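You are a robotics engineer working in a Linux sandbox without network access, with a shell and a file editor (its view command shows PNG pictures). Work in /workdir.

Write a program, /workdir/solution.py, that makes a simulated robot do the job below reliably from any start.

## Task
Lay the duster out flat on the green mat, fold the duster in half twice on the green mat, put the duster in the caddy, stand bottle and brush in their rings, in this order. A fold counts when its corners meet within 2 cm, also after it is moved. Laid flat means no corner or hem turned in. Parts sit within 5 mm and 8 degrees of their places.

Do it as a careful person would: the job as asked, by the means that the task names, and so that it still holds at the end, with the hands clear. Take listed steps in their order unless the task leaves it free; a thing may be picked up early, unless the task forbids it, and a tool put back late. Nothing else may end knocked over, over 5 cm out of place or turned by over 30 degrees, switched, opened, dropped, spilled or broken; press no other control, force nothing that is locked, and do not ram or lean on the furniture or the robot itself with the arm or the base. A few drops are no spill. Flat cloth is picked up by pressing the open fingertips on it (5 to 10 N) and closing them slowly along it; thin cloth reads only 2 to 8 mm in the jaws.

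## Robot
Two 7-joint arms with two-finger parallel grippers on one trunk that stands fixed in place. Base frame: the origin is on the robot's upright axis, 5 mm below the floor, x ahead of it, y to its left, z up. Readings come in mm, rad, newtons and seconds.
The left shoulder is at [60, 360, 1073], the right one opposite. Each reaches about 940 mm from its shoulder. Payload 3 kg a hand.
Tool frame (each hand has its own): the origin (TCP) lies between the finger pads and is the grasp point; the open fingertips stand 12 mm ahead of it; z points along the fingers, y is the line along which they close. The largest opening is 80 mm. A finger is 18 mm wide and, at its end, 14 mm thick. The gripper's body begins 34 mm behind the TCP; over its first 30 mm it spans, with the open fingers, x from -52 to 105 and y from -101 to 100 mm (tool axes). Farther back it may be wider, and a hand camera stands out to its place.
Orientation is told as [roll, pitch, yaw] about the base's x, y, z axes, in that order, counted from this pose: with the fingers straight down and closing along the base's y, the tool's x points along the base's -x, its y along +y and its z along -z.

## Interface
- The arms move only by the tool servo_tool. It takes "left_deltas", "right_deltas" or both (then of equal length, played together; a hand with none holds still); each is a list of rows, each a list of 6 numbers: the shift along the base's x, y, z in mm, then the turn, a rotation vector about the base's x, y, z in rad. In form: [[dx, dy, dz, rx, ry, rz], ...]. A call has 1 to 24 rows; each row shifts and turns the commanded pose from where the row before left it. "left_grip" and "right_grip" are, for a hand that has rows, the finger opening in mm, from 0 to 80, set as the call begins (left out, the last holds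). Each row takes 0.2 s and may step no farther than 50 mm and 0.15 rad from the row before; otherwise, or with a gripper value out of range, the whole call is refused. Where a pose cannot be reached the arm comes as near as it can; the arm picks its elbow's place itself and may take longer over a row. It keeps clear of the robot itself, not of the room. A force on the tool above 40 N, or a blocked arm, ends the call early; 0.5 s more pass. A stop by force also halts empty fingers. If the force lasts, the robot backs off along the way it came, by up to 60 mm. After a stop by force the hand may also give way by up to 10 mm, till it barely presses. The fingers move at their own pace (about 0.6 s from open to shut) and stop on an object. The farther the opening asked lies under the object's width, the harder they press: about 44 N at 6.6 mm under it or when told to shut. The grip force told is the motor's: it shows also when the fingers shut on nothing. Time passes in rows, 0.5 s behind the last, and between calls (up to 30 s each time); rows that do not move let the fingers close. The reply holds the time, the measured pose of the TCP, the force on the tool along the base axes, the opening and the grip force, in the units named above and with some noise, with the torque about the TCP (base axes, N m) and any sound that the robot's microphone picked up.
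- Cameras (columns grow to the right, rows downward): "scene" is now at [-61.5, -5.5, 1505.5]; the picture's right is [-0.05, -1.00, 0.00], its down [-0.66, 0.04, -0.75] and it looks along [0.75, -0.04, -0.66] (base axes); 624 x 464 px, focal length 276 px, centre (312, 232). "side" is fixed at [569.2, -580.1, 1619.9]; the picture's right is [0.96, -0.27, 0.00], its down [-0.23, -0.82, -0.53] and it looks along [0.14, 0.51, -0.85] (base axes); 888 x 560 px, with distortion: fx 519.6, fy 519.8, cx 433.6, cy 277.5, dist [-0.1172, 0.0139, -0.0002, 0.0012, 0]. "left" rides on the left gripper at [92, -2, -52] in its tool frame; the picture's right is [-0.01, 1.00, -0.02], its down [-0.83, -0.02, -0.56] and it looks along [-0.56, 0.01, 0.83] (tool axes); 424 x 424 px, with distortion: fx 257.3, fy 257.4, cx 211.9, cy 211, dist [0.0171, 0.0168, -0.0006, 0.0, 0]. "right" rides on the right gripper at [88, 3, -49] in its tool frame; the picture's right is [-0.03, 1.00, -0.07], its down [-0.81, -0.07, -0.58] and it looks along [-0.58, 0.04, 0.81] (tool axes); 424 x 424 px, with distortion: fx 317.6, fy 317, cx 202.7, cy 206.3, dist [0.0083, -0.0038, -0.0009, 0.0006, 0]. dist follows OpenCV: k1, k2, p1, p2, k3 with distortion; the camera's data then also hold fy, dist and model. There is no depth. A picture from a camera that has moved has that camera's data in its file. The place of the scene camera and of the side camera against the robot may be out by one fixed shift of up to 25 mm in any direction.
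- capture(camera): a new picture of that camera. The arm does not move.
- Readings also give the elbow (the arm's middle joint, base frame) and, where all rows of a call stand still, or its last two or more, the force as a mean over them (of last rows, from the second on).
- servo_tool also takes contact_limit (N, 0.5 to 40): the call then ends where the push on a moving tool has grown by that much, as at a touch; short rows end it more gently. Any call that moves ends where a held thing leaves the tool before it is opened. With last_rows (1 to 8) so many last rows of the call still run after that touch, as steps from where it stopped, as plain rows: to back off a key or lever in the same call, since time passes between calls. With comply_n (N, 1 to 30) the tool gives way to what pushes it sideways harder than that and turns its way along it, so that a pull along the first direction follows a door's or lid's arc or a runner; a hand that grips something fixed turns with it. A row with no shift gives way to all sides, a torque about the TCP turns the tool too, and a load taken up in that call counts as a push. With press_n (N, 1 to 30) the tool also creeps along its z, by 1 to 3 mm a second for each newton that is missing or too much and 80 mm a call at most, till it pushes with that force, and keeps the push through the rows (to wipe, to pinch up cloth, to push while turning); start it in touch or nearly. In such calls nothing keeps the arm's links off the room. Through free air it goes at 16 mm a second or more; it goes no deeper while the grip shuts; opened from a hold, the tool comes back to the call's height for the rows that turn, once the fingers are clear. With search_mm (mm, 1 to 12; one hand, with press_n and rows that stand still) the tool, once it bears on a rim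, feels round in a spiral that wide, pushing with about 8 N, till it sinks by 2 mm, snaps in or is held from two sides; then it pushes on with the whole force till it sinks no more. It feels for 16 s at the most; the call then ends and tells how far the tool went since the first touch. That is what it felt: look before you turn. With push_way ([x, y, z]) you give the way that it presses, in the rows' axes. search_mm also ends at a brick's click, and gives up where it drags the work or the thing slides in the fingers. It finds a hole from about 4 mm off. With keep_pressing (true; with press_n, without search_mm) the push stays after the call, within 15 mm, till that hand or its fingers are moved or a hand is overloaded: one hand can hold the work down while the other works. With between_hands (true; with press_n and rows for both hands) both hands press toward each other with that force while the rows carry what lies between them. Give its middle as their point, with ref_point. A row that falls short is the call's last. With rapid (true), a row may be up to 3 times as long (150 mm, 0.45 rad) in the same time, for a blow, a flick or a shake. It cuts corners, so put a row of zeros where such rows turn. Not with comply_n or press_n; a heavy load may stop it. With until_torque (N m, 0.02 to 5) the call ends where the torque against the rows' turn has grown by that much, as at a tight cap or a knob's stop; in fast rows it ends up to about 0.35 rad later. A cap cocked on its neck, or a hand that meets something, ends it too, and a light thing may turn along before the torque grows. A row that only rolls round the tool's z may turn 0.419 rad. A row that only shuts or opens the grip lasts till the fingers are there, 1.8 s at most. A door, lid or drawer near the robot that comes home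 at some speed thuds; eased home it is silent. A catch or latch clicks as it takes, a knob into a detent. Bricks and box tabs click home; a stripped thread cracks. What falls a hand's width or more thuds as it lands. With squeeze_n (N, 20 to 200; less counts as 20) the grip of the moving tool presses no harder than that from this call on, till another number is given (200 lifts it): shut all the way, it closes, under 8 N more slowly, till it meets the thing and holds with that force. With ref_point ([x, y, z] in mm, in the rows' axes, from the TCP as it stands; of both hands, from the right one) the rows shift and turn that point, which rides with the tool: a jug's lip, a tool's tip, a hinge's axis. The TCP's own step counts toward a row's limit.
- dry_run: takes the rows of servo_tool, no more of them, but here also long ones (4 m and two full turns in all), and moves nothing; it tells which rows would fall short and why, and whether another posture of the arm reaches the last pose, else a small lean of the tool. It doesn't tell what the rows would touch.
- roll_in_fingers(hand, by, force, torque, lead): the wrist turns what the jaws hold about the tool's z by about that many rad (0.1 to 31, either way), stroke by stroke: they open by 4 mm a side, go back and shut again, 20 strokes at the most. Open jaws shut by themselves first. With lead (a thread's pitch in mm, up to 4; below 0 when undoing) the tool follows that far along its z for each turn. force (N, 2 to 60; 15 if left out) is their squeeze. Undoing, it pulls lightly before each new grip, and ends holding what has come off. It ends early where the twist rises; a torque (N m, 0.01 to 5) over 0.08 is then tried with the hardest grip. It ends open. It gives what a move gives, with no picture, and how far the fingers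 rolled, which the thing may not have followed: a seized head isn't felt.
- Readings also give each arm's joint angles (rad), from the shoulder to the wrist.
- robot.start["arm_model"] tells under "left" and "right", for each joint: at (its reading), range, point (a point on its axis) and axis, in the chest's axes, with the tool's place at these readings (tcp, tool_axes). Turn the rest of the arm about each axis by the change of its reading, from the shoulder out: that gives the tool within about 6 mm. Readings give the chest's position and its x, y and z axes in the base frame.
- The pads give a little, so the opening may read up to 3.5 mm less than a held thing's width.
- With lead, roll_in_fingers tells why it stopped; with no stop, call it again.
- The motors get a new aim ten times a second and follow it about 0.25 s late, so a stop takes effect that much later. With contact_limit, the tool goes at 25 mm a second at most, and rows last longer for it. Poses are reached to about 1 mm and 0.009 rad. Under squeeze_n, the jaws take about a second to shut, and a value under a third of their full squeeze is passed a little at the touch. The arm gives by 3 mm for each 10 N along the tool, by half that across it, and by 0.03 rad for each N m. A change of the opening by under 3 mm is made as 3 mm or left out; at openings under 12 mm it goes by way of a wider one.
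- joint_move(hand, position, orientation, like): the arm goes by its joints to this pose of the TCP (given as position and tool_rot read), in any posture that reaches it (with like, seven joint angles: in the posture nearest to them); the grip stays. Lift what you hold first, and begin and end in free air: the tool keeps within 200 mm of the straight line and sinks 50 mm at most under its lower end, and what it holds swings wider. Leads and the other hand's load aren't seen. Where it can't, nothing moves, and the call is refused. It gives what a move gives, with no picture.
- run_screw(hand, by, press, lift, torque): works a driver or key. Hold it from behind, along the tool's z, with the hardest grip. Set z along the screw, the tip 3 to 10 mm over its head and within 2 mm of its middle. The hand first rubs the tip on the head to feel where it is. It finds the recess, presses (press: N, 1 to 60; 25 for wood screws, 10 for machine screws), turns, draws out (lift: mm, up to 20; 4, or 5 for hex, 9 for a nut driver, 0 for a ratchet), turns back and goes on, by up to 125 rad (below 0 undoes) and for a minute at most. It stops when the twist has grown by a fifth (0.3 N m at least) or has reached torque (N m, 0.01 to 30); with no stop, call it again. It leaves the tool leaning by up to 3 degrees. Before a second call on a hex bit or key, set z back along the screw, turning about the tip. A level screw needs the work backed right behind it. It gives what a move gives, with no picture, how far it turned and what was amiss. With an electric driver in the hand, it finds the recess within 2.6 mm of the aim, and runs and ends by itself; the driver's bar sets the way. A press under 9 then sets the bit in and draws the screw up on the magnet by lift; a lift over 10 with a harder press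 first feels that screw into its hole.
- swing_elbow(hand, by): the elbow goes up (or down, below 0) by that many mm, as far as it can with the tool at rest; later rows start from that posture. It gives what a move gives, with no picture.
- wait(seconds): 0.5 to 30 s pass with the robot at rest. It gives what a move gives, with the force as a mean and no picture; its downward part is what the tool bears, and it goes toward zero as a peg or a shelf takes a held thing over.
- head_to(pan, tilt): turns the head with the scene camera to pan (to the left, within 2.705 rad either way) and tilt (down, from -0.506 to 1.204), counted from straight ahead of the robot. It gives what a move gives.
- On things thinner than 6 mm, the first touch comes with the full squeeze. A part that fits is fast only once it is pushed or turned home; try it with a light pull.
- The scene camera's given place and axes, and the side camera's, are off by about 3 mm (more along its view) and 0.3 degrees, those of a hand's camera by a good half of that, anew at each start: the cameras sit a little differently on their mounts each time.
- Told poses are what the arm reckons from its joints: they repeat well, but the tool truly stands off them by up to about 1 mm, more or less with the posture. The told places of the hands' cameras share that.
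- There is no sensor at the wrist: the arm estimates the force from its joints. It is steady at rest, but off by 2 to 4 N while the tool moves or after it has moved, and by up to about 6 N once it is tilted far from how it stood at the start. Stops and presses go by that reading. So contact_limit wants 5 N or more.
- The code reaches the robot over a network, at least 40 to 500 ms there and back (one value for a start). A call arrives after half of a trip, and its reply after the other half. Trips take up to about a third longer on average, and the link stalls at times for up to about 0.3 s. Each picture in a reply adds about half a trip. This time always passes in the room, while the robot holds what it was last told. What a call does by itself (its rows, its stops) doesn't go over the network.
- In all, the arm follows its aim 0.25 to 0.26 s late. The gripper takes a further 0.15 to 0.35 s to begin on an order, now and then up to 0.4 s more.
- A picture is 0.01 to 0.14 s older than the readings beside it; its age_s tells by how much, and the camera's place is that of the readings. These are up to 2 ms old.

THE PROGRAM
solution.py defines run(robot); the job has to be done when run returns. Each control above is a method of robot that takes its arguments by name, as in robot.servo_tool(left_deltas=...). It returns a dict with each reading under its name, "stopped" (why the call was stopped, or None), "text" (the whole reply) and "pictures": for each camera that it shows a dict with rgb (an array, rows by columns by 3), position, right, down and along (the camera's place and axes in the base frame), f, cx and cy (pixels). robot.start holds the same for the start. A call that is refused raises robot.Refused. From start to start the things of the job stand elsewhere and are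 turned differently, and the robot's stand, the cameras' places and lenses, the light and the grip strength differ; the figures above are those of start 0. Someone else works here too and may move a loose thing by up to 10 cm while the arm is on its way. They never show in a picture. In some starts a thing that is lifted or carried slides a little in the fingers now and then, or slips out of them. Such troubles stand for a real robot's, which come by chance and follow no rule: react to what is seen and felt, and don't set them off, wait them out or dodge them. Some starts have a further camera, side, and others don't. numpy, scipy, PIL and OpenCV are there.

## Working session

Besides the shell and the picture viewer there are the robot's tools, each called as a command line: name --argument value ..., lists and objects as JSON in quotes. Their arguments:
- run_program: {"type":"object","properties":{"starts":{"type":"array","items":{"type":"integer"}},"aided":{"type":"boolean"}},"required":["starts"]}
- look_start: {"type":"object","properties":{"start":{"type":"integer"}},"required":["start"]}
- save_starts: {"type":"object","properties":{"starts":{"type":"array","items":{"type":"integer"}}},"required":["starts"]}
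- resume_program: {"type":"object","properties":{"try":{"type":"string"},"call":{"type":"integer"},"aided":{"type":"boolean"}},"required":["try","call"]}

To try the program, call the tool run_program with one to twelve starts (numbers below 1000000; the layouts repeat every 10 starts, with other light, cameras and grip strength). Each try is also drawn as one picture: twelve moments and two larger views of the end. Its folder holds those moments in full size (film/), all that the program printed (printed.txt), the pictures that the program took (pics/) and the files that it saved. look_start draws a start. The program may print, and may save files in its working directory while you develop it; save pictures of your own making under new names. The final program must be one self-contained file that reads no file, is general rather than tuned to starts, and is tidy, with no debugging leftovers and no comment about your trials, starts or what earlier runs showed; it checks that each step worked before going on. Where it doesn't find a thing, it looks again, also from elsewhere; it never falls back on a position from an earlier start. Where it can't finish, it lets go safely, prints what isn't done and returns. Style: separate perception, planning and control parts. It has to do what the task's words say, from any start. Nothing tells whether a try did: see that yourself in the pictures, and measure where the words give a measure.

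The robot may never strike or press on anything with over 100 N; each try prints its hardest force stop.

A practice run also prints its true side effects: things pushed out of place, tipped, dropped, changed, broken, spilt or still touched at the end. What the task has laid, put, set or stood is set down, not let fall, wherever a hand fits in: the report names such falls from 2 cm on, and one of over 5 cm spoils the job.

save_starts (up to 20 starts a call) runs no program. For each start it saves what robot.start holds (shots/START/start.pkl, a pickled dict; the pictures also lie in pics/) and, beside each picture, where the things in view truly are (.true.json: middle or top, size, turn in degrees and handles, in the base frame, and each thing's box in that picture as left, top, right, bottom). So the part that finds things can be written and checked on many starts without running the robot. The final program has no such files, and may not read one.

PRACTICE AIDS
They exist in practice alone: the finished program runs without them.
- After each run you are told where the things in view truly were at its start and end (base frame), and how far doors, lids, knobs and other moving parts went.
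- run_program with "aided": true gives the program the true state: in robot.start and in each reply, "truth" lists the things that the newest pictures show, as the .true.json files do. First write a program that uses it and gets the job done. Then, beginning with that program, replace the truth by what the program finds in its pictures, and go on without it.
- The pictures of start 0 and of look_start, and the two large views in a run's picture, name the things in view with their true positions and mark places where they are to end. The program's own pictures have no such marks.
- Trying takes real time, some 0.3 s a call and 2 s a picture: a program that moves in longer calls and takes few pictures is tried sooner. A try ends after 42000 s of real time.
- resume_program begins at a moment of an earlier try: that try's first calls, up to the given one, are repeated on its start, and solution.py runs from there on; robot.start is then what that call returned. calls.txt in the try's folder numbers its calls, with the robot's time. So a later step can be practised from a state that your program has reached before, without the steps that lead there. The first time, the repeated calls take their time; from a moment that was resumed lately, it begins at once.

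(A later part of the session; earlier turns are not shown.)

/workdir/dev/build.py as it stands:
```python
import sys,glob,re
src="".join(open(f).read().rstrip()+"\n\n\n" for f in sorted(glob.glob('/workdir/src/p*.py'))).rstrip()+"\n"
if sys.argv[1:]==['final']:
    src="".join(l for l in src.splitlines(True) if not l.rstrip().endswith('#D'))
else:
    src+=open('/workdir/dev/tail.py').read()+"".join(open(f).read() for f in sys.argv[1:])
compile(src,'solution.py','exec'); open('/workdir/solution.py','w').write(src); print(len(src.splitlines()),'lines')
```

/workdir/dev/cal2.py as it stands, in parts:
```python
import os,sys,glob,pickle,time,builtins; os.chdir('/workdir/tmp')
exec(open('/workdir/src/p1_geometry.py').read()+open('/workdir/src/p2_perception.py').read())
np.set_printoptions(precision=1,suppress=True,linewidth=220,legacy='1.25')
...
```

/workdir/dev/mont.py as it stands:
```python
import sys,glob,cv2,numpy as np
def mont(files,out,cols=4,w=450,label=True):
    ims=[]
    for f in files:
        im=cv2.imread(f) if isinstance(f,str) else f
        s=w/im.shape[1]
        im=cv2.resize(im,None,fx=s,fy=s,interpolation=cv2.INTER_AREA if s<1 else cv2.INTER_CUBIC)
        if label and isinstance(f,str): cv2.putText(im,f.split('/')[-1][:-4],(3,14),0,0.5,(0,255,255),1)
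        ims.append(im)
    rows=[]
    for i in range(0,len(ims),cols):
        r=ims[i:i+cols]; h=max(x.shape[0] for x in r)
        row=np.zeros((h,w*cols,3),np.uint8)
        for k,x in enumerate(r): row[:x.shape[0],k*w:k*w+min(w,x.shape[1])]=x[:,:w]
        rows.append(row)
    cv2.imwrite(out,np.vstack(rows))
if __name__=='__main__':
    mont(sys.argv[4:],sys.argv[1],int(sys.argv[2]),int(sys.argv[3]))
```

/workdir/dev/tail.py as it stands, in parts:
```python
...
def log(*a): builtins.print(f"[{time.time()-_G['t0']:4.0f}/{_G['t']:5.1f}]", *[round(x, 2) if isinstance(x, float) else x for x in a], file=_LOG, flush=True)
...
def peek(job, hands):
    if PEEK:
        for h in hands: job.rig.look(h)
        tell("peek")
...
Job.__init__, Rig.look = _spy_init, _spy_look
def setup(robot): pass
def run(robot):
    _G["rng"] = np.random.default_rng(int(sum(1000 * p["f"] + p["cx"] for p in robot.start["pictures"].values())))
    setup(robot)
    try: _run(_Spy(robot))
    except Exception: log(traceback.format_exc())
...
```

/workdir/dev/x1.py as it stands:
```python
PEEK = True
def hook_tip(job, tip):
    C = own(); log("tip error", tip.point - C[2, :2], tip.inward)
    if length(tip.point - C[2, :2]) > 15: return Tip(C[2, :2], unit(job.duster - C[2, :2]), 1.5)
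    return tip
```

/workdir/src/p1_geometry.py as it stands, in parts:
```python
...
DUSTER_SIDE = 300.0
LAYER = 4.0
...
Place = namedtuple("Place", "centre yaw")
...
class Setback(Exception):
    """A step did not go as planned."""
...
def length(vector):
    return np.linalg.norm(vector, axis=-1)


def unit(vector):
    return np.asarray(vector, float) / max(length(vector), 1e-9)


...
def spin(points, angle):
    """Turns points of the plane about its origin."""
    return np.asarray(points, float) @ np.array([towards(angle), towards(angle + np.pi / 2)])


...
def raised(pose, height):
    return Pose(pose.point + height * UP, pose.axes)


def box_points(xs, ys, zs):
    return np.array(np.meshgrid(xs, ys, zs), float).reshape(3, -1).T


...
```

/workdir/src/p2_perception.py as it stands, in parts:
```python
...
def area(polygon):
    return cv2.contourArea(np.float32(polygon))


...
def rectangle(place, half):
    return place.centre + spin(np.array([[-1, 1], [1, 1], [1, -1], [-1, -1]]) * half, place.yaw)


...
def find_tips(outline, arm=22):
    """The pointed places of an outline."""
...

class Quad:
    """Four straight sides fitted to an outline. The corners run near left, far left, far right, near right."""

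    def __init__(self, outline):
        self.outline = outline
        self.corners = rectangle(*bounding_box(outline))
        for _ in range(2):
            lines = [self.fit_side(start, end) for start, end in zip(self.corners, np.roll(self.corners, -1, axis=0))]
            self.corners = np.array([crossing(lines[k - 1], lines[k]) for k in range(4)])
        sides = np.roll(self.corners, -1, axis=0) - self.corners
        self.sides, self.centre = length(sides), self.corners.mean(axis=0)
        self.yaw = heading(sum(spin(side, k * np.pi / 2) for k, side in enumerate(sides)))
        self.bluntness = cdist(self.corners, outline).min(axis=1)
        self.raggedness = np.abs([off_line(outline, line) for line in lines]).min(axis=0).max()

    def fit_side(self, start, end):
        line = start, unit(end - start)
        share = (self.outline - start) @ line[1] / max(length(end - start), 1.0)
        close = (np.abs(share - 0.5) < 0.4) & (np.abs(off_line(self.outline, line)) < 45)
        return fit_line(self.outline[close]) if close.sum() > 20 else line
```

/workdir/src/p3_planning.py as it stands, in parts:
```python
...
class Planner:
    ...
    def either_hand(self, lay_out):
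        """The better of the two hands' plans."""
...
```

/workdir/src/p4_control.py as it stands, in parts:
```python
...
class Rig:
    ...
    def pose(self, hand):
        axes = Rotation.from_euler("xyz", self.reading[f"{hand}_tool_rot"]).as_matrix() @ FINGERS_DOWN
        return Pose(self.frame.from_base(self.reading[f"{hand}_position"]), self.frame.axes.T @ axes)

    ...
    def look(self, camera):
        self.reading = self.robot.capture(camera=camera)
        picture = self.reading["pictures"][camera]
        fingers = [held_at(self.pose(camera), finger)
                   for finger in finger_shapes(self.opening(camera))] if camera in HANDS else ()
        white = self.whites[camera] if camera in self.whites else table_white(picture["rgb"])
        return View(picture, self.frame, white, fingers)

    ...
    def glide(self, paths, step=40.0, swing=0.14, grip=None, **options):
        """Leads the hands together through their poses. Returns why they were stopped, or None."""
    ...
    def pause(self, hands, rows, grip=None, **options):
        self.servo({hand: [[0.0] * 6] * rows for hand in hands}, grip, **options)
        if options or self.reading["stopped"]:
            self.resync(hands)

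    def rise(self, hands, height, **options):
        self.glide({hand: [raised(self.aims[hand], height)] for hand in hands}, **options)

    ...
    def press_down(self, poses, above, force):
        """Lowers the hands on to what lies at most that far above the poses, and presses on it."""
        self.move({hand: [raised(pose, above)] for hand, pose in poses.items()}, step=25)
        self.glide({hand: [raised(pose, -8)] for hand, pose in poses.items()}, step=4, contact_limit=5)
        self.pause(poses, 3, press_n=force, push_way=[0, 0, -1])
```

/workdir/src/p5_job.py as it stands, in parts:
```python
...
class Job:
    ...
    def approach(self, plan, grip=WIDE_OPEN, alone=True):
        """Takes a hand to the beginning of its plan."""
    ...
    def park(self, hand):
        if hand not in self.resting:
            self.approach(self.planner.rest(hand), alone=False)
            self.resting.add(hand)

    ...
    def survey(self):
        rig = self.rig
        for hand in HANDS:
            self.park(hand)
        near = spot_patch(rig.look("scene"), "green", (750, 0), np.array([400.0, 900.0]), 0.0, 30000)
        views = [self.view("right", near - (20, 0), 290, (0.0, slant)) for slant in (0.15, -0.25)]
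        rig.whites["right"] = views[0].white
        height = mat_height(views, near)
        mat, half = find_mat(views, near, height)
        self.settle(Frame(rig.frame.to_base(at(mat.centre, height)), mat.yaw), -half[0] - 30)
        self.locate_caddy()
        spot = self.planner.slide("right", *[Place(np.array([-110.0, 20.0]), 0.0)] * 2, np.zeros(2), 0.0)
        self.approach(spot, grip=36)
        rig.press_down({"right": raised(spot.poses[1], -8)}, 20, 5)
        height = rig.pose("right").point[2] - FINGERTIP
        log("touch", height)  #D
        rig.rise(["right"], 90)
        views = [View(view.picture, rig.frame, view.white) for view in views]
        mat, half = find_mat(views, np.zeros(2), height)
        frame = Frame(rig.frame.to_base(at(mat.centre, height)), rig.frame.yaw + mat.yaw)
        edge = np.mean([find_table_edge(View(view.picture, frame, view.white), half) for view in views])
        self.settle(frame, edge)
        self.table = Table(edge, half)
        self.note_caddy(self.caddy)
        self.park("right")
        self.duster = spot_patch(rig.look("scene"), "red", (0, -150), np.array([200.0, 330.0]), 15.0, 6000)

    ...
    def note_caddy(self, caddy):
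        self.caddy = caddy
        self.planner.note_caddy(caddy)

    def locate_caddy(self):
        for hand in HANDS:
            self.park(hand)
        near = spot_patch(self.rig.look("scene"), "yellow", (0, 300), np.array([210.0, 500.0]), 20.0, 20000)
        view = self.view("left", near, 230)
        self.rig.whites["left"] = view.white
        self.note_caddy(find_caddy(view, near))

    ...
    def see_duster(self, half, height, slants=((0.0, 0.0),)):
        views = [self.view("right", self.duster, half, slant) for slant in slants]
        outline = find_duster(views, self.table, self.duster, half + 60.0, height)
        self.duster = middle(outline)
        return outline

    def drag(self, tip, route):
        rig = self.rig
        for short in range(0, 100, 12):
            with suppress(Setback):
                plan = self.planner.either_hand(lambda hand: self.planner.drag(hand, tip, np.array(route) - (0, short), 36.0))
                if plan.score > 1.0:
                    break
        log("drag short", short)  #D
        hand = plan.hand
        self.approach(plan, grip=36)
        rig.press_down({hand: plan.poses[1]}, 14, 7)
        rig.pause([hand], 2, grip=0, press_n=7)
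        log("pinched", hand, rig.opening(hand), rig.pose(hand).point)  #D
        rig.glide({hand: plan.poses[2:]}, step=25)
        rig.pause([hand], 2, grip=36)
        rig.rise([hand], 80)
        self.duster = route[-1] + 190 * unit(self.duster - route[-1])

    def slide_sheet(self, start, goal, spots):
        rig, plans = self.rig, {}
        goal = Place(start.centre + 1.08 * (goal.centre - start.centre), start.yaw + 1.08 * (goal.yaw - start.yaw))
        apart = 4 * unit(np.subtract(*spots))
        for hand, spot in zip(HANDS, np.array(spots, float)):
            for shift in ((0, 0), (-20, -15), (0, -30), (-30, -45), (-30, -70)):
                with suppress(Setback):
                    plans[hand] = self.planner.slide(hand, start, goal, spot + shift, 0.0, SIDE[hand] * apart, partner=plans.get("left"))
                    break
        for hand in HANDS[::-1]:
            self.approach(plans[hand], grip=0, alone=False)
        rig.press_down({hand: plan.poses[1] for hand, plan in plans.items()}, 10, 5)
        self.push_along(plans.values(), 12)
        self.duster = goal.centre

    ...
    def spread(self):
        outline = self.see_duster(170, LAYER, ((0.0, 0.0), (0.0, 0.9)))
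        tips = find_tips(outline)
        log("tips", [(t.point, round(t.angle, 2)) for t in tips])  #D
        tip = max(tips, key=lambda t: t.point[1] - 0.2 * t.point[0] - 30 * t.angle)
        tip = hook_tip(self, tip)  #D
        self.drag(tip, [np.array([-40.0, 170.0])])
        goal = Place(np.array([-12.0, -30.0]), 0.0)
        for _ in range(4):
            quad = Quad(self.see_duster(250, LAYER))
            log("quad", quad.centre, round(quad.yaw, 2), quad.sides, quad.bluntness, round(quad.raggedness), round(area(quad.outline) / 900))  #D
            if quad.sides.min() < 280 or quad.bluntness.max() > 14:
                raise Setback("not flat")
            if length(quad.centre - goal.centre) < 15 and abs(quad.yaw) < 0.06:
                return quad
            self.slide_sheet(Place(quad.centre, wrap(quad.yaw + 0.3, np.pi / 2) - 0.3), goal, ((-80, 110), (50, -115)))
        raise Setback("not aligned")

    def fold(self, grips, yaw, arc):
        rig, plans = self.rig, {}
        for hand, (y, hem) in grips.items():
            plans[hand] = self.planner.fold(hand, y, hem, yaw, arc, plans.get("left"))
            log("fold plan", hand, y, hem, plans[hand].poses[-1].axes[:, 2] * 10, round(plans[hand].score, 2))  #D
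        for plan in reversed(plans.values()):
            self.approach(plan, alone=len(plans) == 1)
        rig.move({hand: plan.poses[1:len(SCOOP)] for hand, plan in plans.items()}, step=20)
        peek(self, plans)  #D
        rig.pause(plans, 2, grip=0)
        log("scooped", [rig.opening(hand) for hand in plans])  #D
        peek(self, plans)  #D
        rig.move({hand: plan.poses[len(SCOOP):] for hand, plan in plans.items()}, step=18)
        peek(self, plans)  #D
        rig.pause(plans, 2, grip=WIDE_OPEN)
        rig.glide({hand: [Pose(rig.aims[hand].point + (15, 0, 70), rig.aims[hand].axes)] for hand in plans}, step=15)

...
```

run_program --starts '[40,41,42,43,44,45,46,47,48,49]' --aided true

```text
start 40: the program ran to its end; ended at 4 s after 4 calls; force stops 0; side effects: none; picture: runs/021_start40/film.png
truly, at the start (base frame, mm): duster middle [757.0, -393.0, 763.0], its own corners [[747.0, -414.0, 747.0], [868.0, -434.0, 748.0], [732.0, -291.0, 749.0], [609.0, -460.0, 749.0]], 36% lying open; green mat top [772.0, -140.0, 745.0], turned -85.0 degrees; caddy top [666.0, 158.0, 749.0], turned -84.0 degrees; caddy middle [706.0, 162.0, 765.0], turned -84.0 degrees; shelf cleaner bottle middle [794.0, 369.0, 816.0], turned -98.0 degrees; round shelf brush middle [667.0, 312.0, 793.0], turned -75.0 degrees
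truly, at the end (base frame, mm): duster middle [757.0, -393.0, 763.0], its own corners [[747.0, -414.0, 747.0], [868.0, -434.0, 748.0], [732.0, -291.0, 749.0], [609.0, -460.0, 749.0]], 36% lying open; green mat top [772.0, -140.0, 745.0], turned -85.0 degrees; caddy top [666.0, 158.0, 749.0], turned -84.0 degrees; caddy middle [706.0, 162.0, 765.0], turned -84.0 degrees; shelf cleaner bottle middle [794.0, 369.0, 816.0], turned -98.0 degrees; round shelf brush middle [667.0, 312.0, 793.0], turned -75.0 degrees

start 41: the program ran to its end; ended at 6 s after 4 calls; force stops 0; side effects: none; picture: runs/021_start41/film.png
truly, at the start (base frame, mm): duster middle [824.0, -272.0, 763.0], its own corners [[815.0, -294.0, 745.0], [937.0, -311.0, 745.0], [765.0, -173.0, 747.0], [689.0, -323.0, 748.0]], 32% lying open; green mat top [754.0, 8.0, 742.0], turned -80.0 degrees; caddy top [721.0, 304.0, 746.0], turned -60.0 degrees; caddy middle [756.0, 324.0, 762.0], turned -60.0 degrees; shelf cleaner bottle middle [732.0, 487.0, 813.0], turned -61.0 degrees; round shelf brush middle [619.0, 444.0, 790.0], turned -88.0 degrees; ceiling light switch middle [768.0, -605.0, 1145.0], turned to 7.0 degrees (shut -7.0, open 7.0)
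truly, at the end (base frame, mm): duster middle [824.0, -272.0, 763.0], its own corners [[815.0, -294.0, 745.0], [937.0, -311.0, 745.0], [765.0, -173.0, 747.0], [689.0, -323.0, 748.0]], 32% lying open; green mat top [754.0, 8.0, 742.0], turned -80.0 degrees; caddy top [721.0, 304.0, 746.0], turned -60.0 degrees; caddy middle [756.0, 324.0, 762.0], turned -60.0 degrees; shelf cleaner bottle middle [732.0, 487.0, 813.0], turned -61.0 degrees; round shelf brush middle [619.0, 444.0, 790.0], turned -88.0 degrees; ceiling light switch middle [768.0, -605.0, 1145.0], turned to 7.0 degrees (shut -7.0, open 7.0)
truly, parts that move: ceiling light switch turns from -7 (shut) to 7 (open) degrees: 7 at the start, 7 to 7 on the way, 7 at the end

start 42: the program ran to its end; ended at 4 s after 4 calls; force stops 0; side effects: none; picture: runs/021_start42/film.png
truly, at the start (base frame, mm): duster middle [795.0, -375.0, 764.0], its own corners [[777.0, -391.0, 747.0], [872.0, -480.0, 748.0], [825.0, -267.0, 749.0], [646.0, -338.0, 750.0]], 34% lying open; green mat top [766.0, -156.0, 745.0], turned -94.0 degrees; caddy top [714.0, 167.0, 749.0], turned -95.0 degrees; caddy middle [754.0, 163.0, 765.0], turned -95.0 degrees; shelf cleaner bottle middle [860.0, 314.0, 816.0], turned -81.0 degrees; round shelf brush middle [728.0, 339.0, 793.0], turned -88.0 degrees
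truly, at the end (base frame, mm): duster middle [795.0, -375.0, 764.0], its own corners [[777.0, -391.0, 747.0], [872.0, -480.0, 748.0], [825.0, -267.0, 749.0], [646.0, -338.0, 750.0]], 34% lying open; green mat top [766.0, -156.0, 745.0], turned -94.0 degrees; caddy top [714.0, 167.0, 749.0], turned -95.0 degrees; caddy middle [754.0, 163.0, 765.0], turned -95.0 degrees; shelf cleaner bottle middle [860.0, 314.0, 816.0], turned -81.0 degrees; round shelf brush middle [728.0, 339.0, 793.0], turned -88.0 degrees
truly, parts that move: shelf light switch turns from -7 (shut) to 7 (open) degrees: 7 at the start, 7 to 7 on the way, 7 at the end

start 43: the program ran to its end; ended at 4 s after 4 calls; force stops 0; side effects: none; picture: runs/021_start43/film.png
truly, at the start (base frame, mm): duster middle [597.0, -685.0, 766.0], its own corners [[579.0, -695.0, 751.0], [664.0, -781.0, 749.0], [639.0, -544.0, 752.0], [443.0, -654.0, 751.0]], 34% lying open; green mat top [666.0, -400.0, 747.0], turned -98.0 degrees; caddy top [678.0, -126.0, 751.0], turned -76.0 degrees; caddy middle [716.0, -116.0, 767.0], turned -76.0 degrees; shelf cleaner bottle middle [786.0, 93.0, 818.0], turned -71.0 degrees; round shelf brush middle [681.0, 102.0, 795.0], turned -79.0 degrees
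truly, at the end (base frame, mm): duster middle [597.0, -685.0, 766.0], its own corners [[579.0, -695.0, 751.0], [664.0, -781.0, 749.0], [639.0, -544.0, 752.0], [443.0, -654.0, 751.0]], 34% lying open; green mat top [666.0, -400.0, 747.0], turned -98.0 degrees; caddy top [678.0, -126.0, 751.0], turned -76.0 degrees; caddy middle [716.0, -116.0, 767.0], turned -76.0 degrees; shelf cleaner bottle middle [786.0, 93.0, 818.0], turned -71.0 degrees; round shelf brush middle [681.0, 102.0, 795.0], turned -79.0 degrees

start 44: the program ran to its end; ended at 6 s after 4 calls; force stops 0; side effects: none; picture: runs/021_start44/film.png
truly, at the start (base frame, mm): duster middle [687.0, -403.0, 756.0], its own corners [[671.0, -418.0, 742.0], [751.0, -511.0, 742.0], [724.0, -240.0, 744.0], [542.0, -360.0, 743.0]], 42% lying open; green mat top [748.0, -194.0, 739.0], turned -96.0 degrees; caddy top [718.0, 86.0, 743.0], turned -72.0 degrees; caddy middle [756.0, 99.0, 759.0], turned -72.0 degrees; shelf cleaner bottle middle [854.0, 301.0, 810.0], turned -112.0 degrees; round shelf brush middle [746.0, 310.0, 787.0], turned -135.0 degrees
truly, at the end (base frame, mm): duster middle [687.0, -403.0, 756.0], its own corners [[671.0, -418.0, 742.0], [751.0, -511.0, 742.0], [724.0, -240.0, 744.0], [542.0, -360.0, 743.0]], 42% lying open; green mat top [748.0, -194.0, 739.0], turned -96.0 degrees; caddy top [718.0, 86.0, 743.0], turned -72.0 degrees; caddy middle [756.0, 99.0, 759.0], turned -72.0 degrees; shelf cleaner bottle middle [854.0, 301.0, 810.0], turned -112.0 degrees; round shelf brush middle [746.0, 310.0, 787.0], turned -135.0 degrees

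start 45: the program ran to its end; ended at 5 s after 4 calls; force stops 0; side effects: none; picture: runs/021_start45/film.png
truly, at the start (base frame, mm): duster middle [831.0, -393.0, 756.0], its own corners [[811.0, -406.0, 739.0], [896.0, -488.0, 739.0], [844.0, -273.0, 741.0], [685.0, -360.0, 741.0]], 33% lying open; green mat top [770.0, -208.0, 736.0], turned -89.0 degrees; caddy top [757.0, 81.0, 740.0], turned -79.0 degrees; caddy middle [796.0, 88.0, 756.0], turned -79.0 degrees; shelf cleaner bottle middle [813.0, 277.0, 807.0], turned -110.0 degrees; round shelf brush middle [689.0, 265.0, 784.0], turned -75.0 degrees
truly, at the end (base frame, mm): duster middle [831.0, -393.0, 756.0], its own corners [[811.0, -406.0, 739.0], [896.0, -488.0, 739.0], [844.0, -273.0, 741.0], [685.0, -360.0, 741.0]], 33% lying open; green mat top [770.0, -208.0, 736.0], turned -89.0 degrees; caddy top [757.0, 81.0, 740.0], turned -79.0 degrees; caddy middle [796.0, 88.0, 756.0], turned -79.0 degrees; shelf cleaner bottle middle [813.0, 277.0, 807.0], turned -110.0 degrees; round shelf brush middle [689.0, 265.0, 784.0], turned -75.0 degrees

start 46: the program ran to its end; ended at 5 s after 4 calls; force stops 0; side effects: none; picture: runs/021_start46/film.png
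truly, at the start (base frame, mm): duster middle [766.0, -407.0, 751.0], its own corners [[746.0, -419.0, 734.0], [843.0, -494.0, 734.0], [769.0, -278.0, 735.0], [604.0, -402.0, 736.0]], 34% lying open; green mat top [775.0, -153.0, 731.0], turned -90.0 degrees; caddy top [710.0, 172.0, 735.0], turned -90.0 degrees; caddy middle [750.0, 172.0, 751.0], turned -90.0 degrees; shelf cleaner bottle middle [845.0, 346.0, 802.0], turned -115.0 degrees; round shelf brush middle [703.0, 339.0, 779.0], turned -67.0 degrees
truly, at the end (base frame, mm): duster middle [766.0, -407.0, 751.0], its own corners [[746.0, -419.0, 734.0], [843.0, -494.0, 734.0], [769.0, -278.0, 735.0], [604.0, -402.0, 736.0]], 34% lying open; green mat top [775.0, -153.0, 731.0], turned -90.0 degrees; caddy top [710.0, 172.0, 735.0], turned -90.0 degrees; caddy middle [750.0, 172.0, 751.0], turned -90.0 degrees; shelf cleaner bottle middle [845.0, 346.0, 802.0], turned -115.0 degrees; round shelf brush middle [703.0, 339.0, 779.0], turned -67.0 degrees; shelf light switch middle [650.0, -759.0, 1134.0], turned to 7.0 degrees (shut -7.0, open 7.0)
truly, parts that move: shelf light switch turns from -7 (shut) to 7 (open) degrees: 7 at the start, 7 to 7 on the way, 7 at the end

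start 47: the program ran to its end; ended at 5 s after 4 calls; force stops 0; side effects: none; picture: runs/021_start47/film.png
truly, at the start (base frame, mm): duster middle [817.0, -388.0, 759.0], its own corners [[807.0, -412.0, 742.0], [927.0, -447.0, 742.0], [790.0, -278.0, 744.0], [664.0, -430.0, 744.0]], 35% lying open; green mat top [762.0, -110.0, 740.0], turned -84.0 degrees; caddy top [655.0, 175.0, 743.0], turned -81.0 degrees; caddy middle [694.0, 181.0, 759.0], turned -81.0 degrees; shelf cleaner bottle middle [783.0, 353.0, 810.0], turned -99.0 degrees; round shelf brush middle [634.0, 378.0, 787.0], turned -112.0 degrees
truly, at the end (base frame, mm): duster middle [817.0, -388.0, 759.0], its own corners [[807.0, -412.0, 742.0], [927.0, -447.0, 742.0], [790.0, -278.0, 744.0], [664.0, -430.0, 744.0]], 35% lying open; green mat top [762.0, -110.0, 740.0], turned -84.0 degrees; caddy top [655.0, 175.0, 743.0], turned -81.0 degrees; caddy middle [694.0, 181.0, 759.0], turned -81.0 degrees; shelf cleaner bottle middle [783.0, 353.0, 810.0], turned -99.0 degrees; round shelf brush middle [634.0, 378.0, 787.0], turned -112.0 degrees

start 48: the program ran to its end; ended at 5 s after 4 calls; force stops 0; side effects: none; picture: runs/021_start48/film.png
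truly, at the start (base frame, mm): duster middle [813.0, -329.0, 762.0], its own corners [[803.0, -354.0, 745.0], [920.0, -368.0, 745.0], [783.0, -219.0, 746.0], [662.0, -387.0, 747.0]], 35% lying open; green mat top [752.0, -72.0, 742.0], turned -85.0 degrees; caddy top [723.0, 235.0, 746.0], turned -83.0 degrees; caddy middle [763.0, 240.0, 762.0], turned -83.0 degrees; shelf cleaner bottle middle [771.0, 434.0, 813.0], turned -61.0 degrees; round shelf brush middle [642.0, 387.0, 790.0], turned -78.0 degrees
truly, at the end (base frame, mm): duster middle [813.0, -329.0, 762.0], its own corners [[803.0, -354.0, 745.0], [920.0, -368.0, 745.0], [783.0, -219.0, 746.0], [662.0, -387.0, 747.0]], 35% lying open; green mat top [752.0, -72.0, 742.0], turned -85.0 degrees; caddy top [723.0, 235.0, 746.0], turned -83.0 degrees; caddy middle [763.0, 240.0, 762.0], turned -83.0 degrees; shelf cleaner bottle middle [771.0, 434.0, 813.0], turned -61.0 degrees; round shelf brush middle [642.0, 387.0, 790.0], turned -78.0 degrees

start 49: the program ran to its end; ended at 4 s after 4 calls; force stops 0; side effects: none; picture: runs/021_start49/film.png
truly, at the start (base frame, mm): duster middle [689.0, -484.0, 767.0], its own corners [[679.0, -503.0, 752.0], [801.0, -534.0, 752.0], [644.0, -389.0, 752.0], [541.0, -527.0, 754.0]], 34% lying open; green mat top [719.0, -251.0, 749.0], turned -100.0 degrees; caddy top [740.0, 66.0, 753.0], turned -107.0 degrees; caddy middle [778.0, 54.0, 769.0], turned -107.0 degrees; shelf cleaner bottle middle [866.0, 223.0, 820.0], turned -104.0 degrees; round shelf brush middle [769.0, 231.0, 797.0], turned -86.0 degrees
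truly, at the end (base frame, mm): duster middle [689.0, -484.0, 767.0], its own corners [[679.0, -503.0, 752.0], [801.0, -534.0, 752.0], [644.0, -389.0, 752.0], [541.0, -527.0, 754.0]], 34% lying open; green mat top [719.0, -251.0, 749.0], turned -100.0 degrees; caddy top [740.0, 66.0, 753.0], turned -107.0 degrees; caddy middle [778.0, 54.0, 769.0], turned -107.0 degrees; shelf cleaner bottle middle [866.0, 223.0, 820.0], turned -104.0 degrees; round shelf brush middle [769.0, 231.0, 797.0], turned -86.0 degrees
```

```bash
cd /workdir && tail -n 8 runs/021_start48/log.txt | cut -c1-200
```

```text
    for finger in finger_shapes(self.opening(camera))] if camera in HANDS else ()
                                ~~~~~~~~~~~~^^^^^^^^
  File "solution.py", line 735, in opening
    return self.reading[f"{hand}_gripper_width"]
           ~~~~~~~~~~~~^^^^^^^^^^^^^^^^^^^^^^^^^
KeyError: 'right_gripper_width'

[   4/  4.4] END calls 4
```

```bash
cd /workdir && python - <<'E'
s=open('src/p4_control.py').read()
s=s.replace('''        self.reading = self.robot.capture(camera=camera)
        picture = self.reading["pictures"][camera]
''','''        picture = self.robot.capture(camera=camera)["pictures"][camera]
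''')
open('src/p4_control.py','w').write(s)
E
python dev/build.py dev/x1.py
```

```text
1103 lines
```

run_program --starts '[48]' --aided true

```text
start 48: the program ran to its end; ended at 75 s after 37 calls; force stops 0; side effects: none; picture: runs/022_start48/film.png
truly, at the start (base frame, mm): duster middle [813.0, -329.0, 762.0], its own corners [[803.0, -354.0, 745.0], [920.0, -368.0, 745.0], [783.0, -219.0, 746.0], [662.0, -387.0, 747.0]], 35% lying open; green mat top [752.0, -72.0, 742.0], turned -85.0 degrees; caddy top [723.0, 235.0, 746.0], turned -83.0 degrees; caddy middle [763.0, 240.0, 762.0], turned -83.0 degrees; shelf cleaner bottle middle [771.0, 434.0, 813.0], turned -61.0 degrees; round shelf brush middle [642.0, 387.0, 790.0], turned -78.0 degrees
truly, at the end (base frame, mm): duster middle [761.0, -120.0, 747.0], its own corners [[839.0, -327.0, 745.0], [894.0, -134.0, 749.0], [697.0, 100.0, 746.0], [577.0, -182.0, 747.0]], 78% lying open; green mat top [752.0, -72.0, 742.0], turned -85.0 degrees; caddy top [723.0, 235.0, 746.0], turned -83.0 degrees; caddy middle [763.0, 240.0, 762.0], turned -83.0 degrees; shelf cleaner bottle middle [771.0, 434.0, 813.0], turned -61.0 degrees; round shelf brush middle [642.0, 387.0, 790.0], turned -78.0 degrees
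```

```bash
cd /workdir && cat runs/022_start48/log.txt | cut -c1-250
```

```text
[  24/ 33.1] touch 7.4
[  33/ 44.6]   TRUE v2 [[23, -284, 3], [138, -309, 3], [15, -148, 4], [-121, -305, 5]] open 0.35 top 64
[  33/ 44.6] tips [(array([-123.6, -302.7]), 1.65), (array([ 152. , -298.8]), 1.34), (array([  90.1, -171.3]), 2.03), (array([  14.1, -147.5]), 1.81), (array([ -71.8, -194.2]), 2.15)]
[  33/ 44.6] tip error [-0.7  0.7] [ 0.6 -0.8]
[  33/ 44.6] no plan left -12.41
[  33/ 44.6] drag short 0
[  50/ 60.9] pinched right 3.5 [  21.8 -155.2   15.5]
[  69/ 74.7]   TRUE v3 [[61, -261, 3], [133, -73, 7], [-43, 177, 4], [-187, -93, 5]] open 0.78 top 25
[  69/ 74.7] quad [ -2.4 -54.1] -0.57 [302.2 238.9 298.3 327.8] [ 2.9 20.2 11.5 10.1] 17 90
[  69/ 74.7] Traceback (most recent call last):
  File "solution.py", line 1096, in run
    try: _run(_Spy(robot))
         ~~~~^^^^^^^^^^^^^
  File "solution.py", line 1042, in run
    job.fold_twice(job.fold_once(job.spread()))
                                 ~~~~~~~~~~^^
  File "solution.py", line 965, in spread
    raise Setback("not flat")
<run_path>.Setback: not flat

[  69/ 74.7] END calls 37
```

```bash
cd /workdir && python dev/mont.py tmp/a.png 3 480 runs/022_start48/v*.png; tail -n 16 runs/022_start48/calls.txt | tr '\n' ';'
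```

```text
22 41.5 s servo_tool;23 41.6 s capture;24 44.6 s servo_tool;25 44.7 s capture;26 51.2 s servo_tool;27 54.2 s servo_tool;28 55.6 s servo_tool;29 57.4 s servo_tool;30 58.7 s servo_tool;31 60.9 s servo_tool;32 65.3 s servo_tool;33 66.7 s servo_tool;34 67.8 s servo_tool;35 73.3 s servo_tool;36 74.7 s servo_tool;37 74.8 s capture;
```

View /workdir/tmp/a.png

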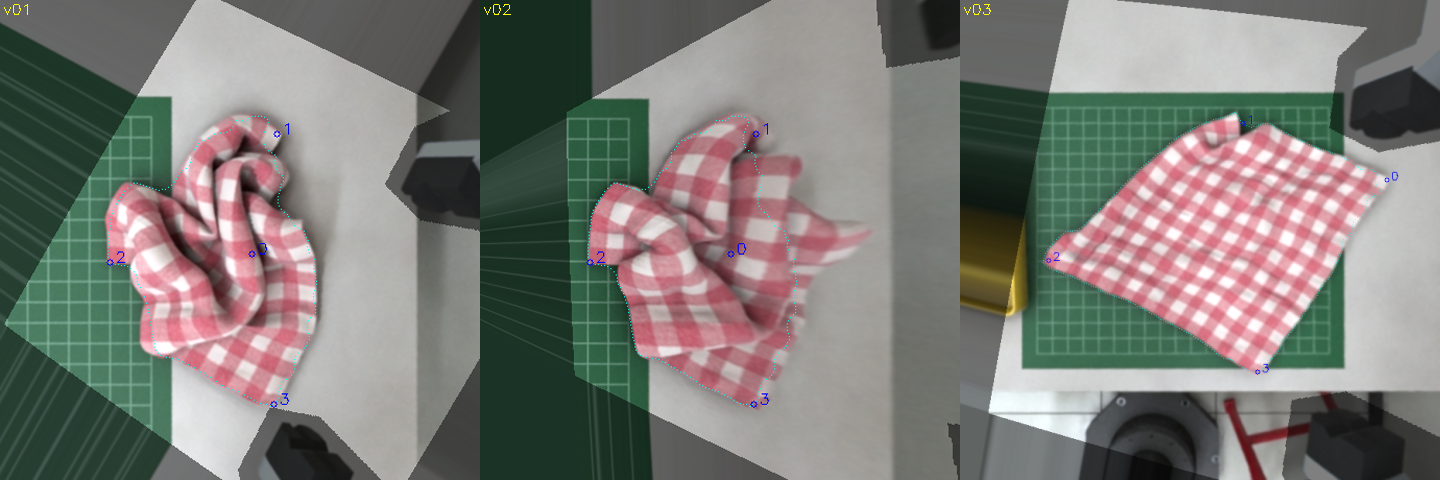

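```bash
cd /workdir && python - <<'E'
s=open('src/p2_perception.py').read()
s=s.replace('''class Quad:''','''def fit_square(outline):
    """The place of the spread-out duster that shares the most of its border with the outline."""
    fits = []
    for yaw in np.radians(np.arange(-45, 45, 1.5)):
        points = spin(outline, -yaw)
        low, high = np.percentile(points, [4, 96], axis=0) + np.array([[0.5], [-0.5]]) * DUSTER_SIDE
        for centre in box_points(*zip(low, high), [0])[:, :2]:
            beyond = np.abs(points - centre).max(axis=1) - DUSTER_SIDE / 2
            fits.append((np.exp(-(beyond / 7) ** 2).sum() - (beyond > 15).sum(), Place(spin(centre, yaw), yaw)))
    return max(fits, key=lambda fit: fit[0])[1]


class Quad:''')
open('src/p2_perception.py','w').write(s)
s=open('src/p5_job.py').read()
s=s.replace('''        self.locate_caddy()
        spot''','''        spot''').replace('''        self.note_caddy(self.caddy)
        self.park("right")
''','''        self.locate_caddy()
''')
a=s.index("    def drag("); b=s.index("    def slide_sheet")
s=s[:a]+'''    def drag(self, tip, route, pinch):
        rig = self.rig
        opening = 36.0 * pinch
        for short in range(0, 100, 12):
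            with suppress(Setback):
                plan = self.planner.either_hand(lambda hand: self.planner.drag(hand, tip, np.array(route) - (0, short), opening))
                if plan.score > 1.0 or route[-1][1] < 120:
                    break
        log("drag", tip.point, route, "short", short, "pinch", pinch)  #D
        hand = plan.hand
        self.approach(plan, grip=opening)
        rig.press_down({hand: plan.poses[1]}, 14, 7)
        if pinch:
            rig.pause([hand], 2, grip=0, press_n=7)
            log("pinched", hand, rig.opening(hand), rig.pose(hand).point)  #D
            rig.glide({hand: plan.poses[2:]}, step=25)
            rig.pause([hand], 2, grip=36)
        else:
            log("pressed", hand, rig.pose(hand).point - plan.poses[1].point)  #D
            sink = rig.pose(hand).point[2] - plan.poses[2].point[2]
            rig.glide({hand: [raised(pose, sink) for pose in plan.poses[3:]]}, step=12, press_n=7, push_way=[0, 0, -1])
            peek(self, [hand])  #D
        rig.rise([hand], 80)
        self.duster = route[-1] + 200 * unit(self.duster - route[-1])

'''+s[b:]
a=s.index("        self.drag(tip, [np"); b=s.index("    def fold(")
s=s[:a]+'''        self.drag(tip, [np.array([X["x"], 170.0])], X["pinch"])
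        goal = Place(np.array([-12.0, -30.0]), 0.0)
        for _ in range(7):
            outline = self.see_duster(250, LAYER)
            quad = Quad(outline)
            log("quad", quad.centre, round(quad.yaw, 2), quad.sides, quad.bluntness, round(quad.raggedness), round(area(quad.outline) / 900))  #D
            if quad.sides.min() < 282 or quad.bluntness.max() > 14 or quad.raggedness > 16:
                square = fit_square(outline)
                corners = rectangle(square, DUSTER_SIDE / 2)
                short = [-cv2.pointPolygonTest(np.float32(outline), tuple(corner), True) for corner in corners]
                worst = int(np.argmax(short))
                tips = [tip for tip in find_tips(outline, 16) if length(corners - tip.point).argmin() == worst]
                log("short", np.array(short), [(t.point, round(t.angle, 2)) for t in tips])  #D
                if not tips:
                    raise Setback("not flat")
                tip = min(tips, key=lambda tip: tip.angle)
                self.drag(tip, [corners[worst] + 30 * unit(corners[worst] - square.centre)], False)
            elif length(quad.centre - goal.centre) < 15 and abs(quad.yaw) < 0.06:
                return quad
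            else:
                self.slide_sheet(Place(quad.centre, quad.yaw), goal, ((-80, 110), (50, -115)))
        raise Setback("not aligned")

'''+s[b:]
open('src/p5_job.py','w').write(s)
open('dev/x1.py','a').write('''
X = {}
def setup(robot):
    r = _G["rng"]; X.update(x=r.choice([-90.0, 50.0]), pinch=bool(r.integers(2))); log("X", X)
''')
E
python dev/build.py dev/x1.py
```

```text
1135 lines
```

run_program --starts '[48,47]' --aided true

```text
start 48: the program ran to its end; ended at 69 s after 36 calls; force stops 0; side effects: none; picture: runs/023_start48/film.png
truly, at the start (base frame, mm): duster middle [813.0, -329.0, 762.0], its own corners [[803.0, -354.0, 745.0], [920.0, -368.0, 745.0], [783.0, -219.0, 746.0], [662.0, -387.0, 747.0]], 35% lying open; green mat top [752.0, -72.0, 742.0], turned -85.0 degrees; caddy top [723.0, 235.0, 746.0], turned -83.0 degrees; caddy middle [763.0, 240.0, 762.0], turned -83.0 degrees; shelf cleaner bottle middle [771.0, 434.0, 813.0], turned -61.0 degrees; round shelf brush middle [642.0, 387.0, 790.0], turned -78.0 degrees
truly, at the end (base frame, mm): duster middle [801.0, -138.0, 746.0], its own corners [[810.0, -360.0, 745.0], [997.0, -143.0, 745.0], [793.0, 92.0, 747.0], [601.0, -151.0, 747.0]], 90% lying open; green mat top [752.0, -72.0, 742.0], turned -85.0 degrees; caddy top [641.0, 219.0, 746.0], turned -82.0 degrees; caddy middle [681.0, 224.0, 762.0], turned -82.0 degrees; shelf cleaner bottle middle [771.0, 434.0, 813.0], turned -61.0 degrees; round shelf brush middle [642.0, 387.0, 790.0], turned -78.0 degrees

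start 47: the program ran to its end; ended at 71 s after 35 calls; force stops 0; side effects: none; picture: runs/023_start47/film.png
truly, at the start (base frame, mm): duster middle [817.0, -388.0, 759.0], its own corners [[807.0, -412.0, 742.0], [927.0, -447.0, 742.0], [790.0, -278.0, 744.0], [664.0, -430.0, 744.0]], 35% lying open; green mat top [762.0, -110.0, 740.0], turned -84.0 degrees; caddy top [655.0, 175.0, 743.0], turned -81.0 degrees; caddy middle [694.0, 181.0, 759.0], turned -81.0 degrees; shelf cleaner bottle middle [783.0, 353.0, 810.0], turned -99.0 degrees; round shelf brush middle [634.0, 378.0, 787.0], turned -112.0 degrees
truly, at the end (base frame, mm): duster middle [819.0, -383.0, 759.0], its own corners [[807.0, -412.0, 742.0], [927.0, -447.0, 742.0], [802.0, -265.0, 744.0], [660.0, -426.0, 744.0]], 38% lying open; green mat top [762.0, -110.0, 740.0], turned -84.0 degrees; caddy top [655.0, 175.0, 743.0], turned -81.0 degrees; caddy middle [694.0, 181.0, 759.0], turned -81.0 degrees; shelf cleaner bottle middle [783.0, 353.0, 810.0], turned -99.0 degrees; round shelf brush middle [634.0, 378.0, 787.0], turned -112.0 degrees
```

```bash
cd /workdir && cat > dev/lg.sh <<'E'
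for d in /workdir/runs/$1_*; do echo "== ${d##*_}"; grep -v -E '^\s+(~|\^|try: _run|File .* in run$)|^$|Traceback|no plan' $d/log.txt | grep -E "${2:-.}" | sed -E 's/^\[ *[0-9]+\/ *([0-9]+)\.[0-9]\]/\1/; s/array//g; s/np.float64//g; s/ +/ /g; s/\[ /[/g; s/, /,/g' | cut -c1-${3:-220}; done
E
sh dev/lg.sh 023;  python dev/mont.py tmp/a.png 6 310 runs/023_*/v*.png
```

```text
== start47
0 X {'x': -90.0,'pinch': True}
19 touch 3.5
38 TRUE v2 [[11,-305,2],[127,-352,2],[8,-170,4],[-133,-308,4]] open 0.35 top 58
38 tips [(([-135.6,-308.5]),1.56),(([144.4,-346.6]),1.62),(([76. ,-190.2]),2.25),(([56.3,-167.5]),2.39),(([8.6,-167.5]),1.98),(([-97.9,-219.9]),2.11)]
38 tip error [0.6 2.1] [0.6 -0.8]
38 drag [8.6 -167.5] [([-90.,170.])] short 12 pinch True
58 pinched right 0.0 [14.9 -177.2 17.3]
70 TRUE v3 [[11,-305,2],[127,-352,2],[21,-158,4],[-137,-303,4]] open 0.38 top 58
70 quad [2.6 -256.9] 0.24 [170.5 206.7 231.1 131.7] [17.5 6.9 0.1 3. ] 17 36
70 short [156. 176.6 44.8 21.9] []
 job.fold_twice(job.fold_once(job.spread()))
 File "solution.py",line 990,in spread
 raise Setback("not flat")
<run_path>.Setback: not flat
70 END calls 35
== start48
0 X {'x': 50.0,'pinch': False}
19 touch 7.3
40 TRUE v2 [[23,-285,3],[138,-309,3],[15,-148,4],[-120,-305,5]] open 0.35 top 64
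40 tips [(([-125.,-309.]),1.43),(([152.1,-297.9]),1.43),(([129.1,-233.1]),2.35),(([89.9,-169.9]),1.99),(([16.3,-146. ]),1.87),(([-73.8,-194.9]),2.08)]
40 tip error [1.5 2.4] [0.6 -0.8]
40 drag [16.3 -146. ] [([50.,170.])] short 12 pinch False
53 pressed right [1.6 -0.1 -0.9]
61 TRUE peek [[29,-291,3],[235,-91,3],[52,166,5],[-161,-65,5]] open 0.91 top 11
69 TRUE v3 [[29,-291,3],[235,-91,3],[52,161,5],[-161,-65,5]] open 0.9 top 11
69 quad [36.3 -68.7] 0.75 [322.7 314.9 283.1 290.8] [5. 3.3 0.9 6.5] 9 102
 job.fold_twice(job.fold_once(job.spread()))
 File "solution.py",line 996,in spread
 self.slide_sheet(Place(quad.centre,quad.yaw),goal,((-80,110),(50,-115)))
 File "solution.py",line 951,in slide_sheet
 self.approach(plans[hand],grip=0,alone=False)
KeyError: 'right'
69 END calls 36
```

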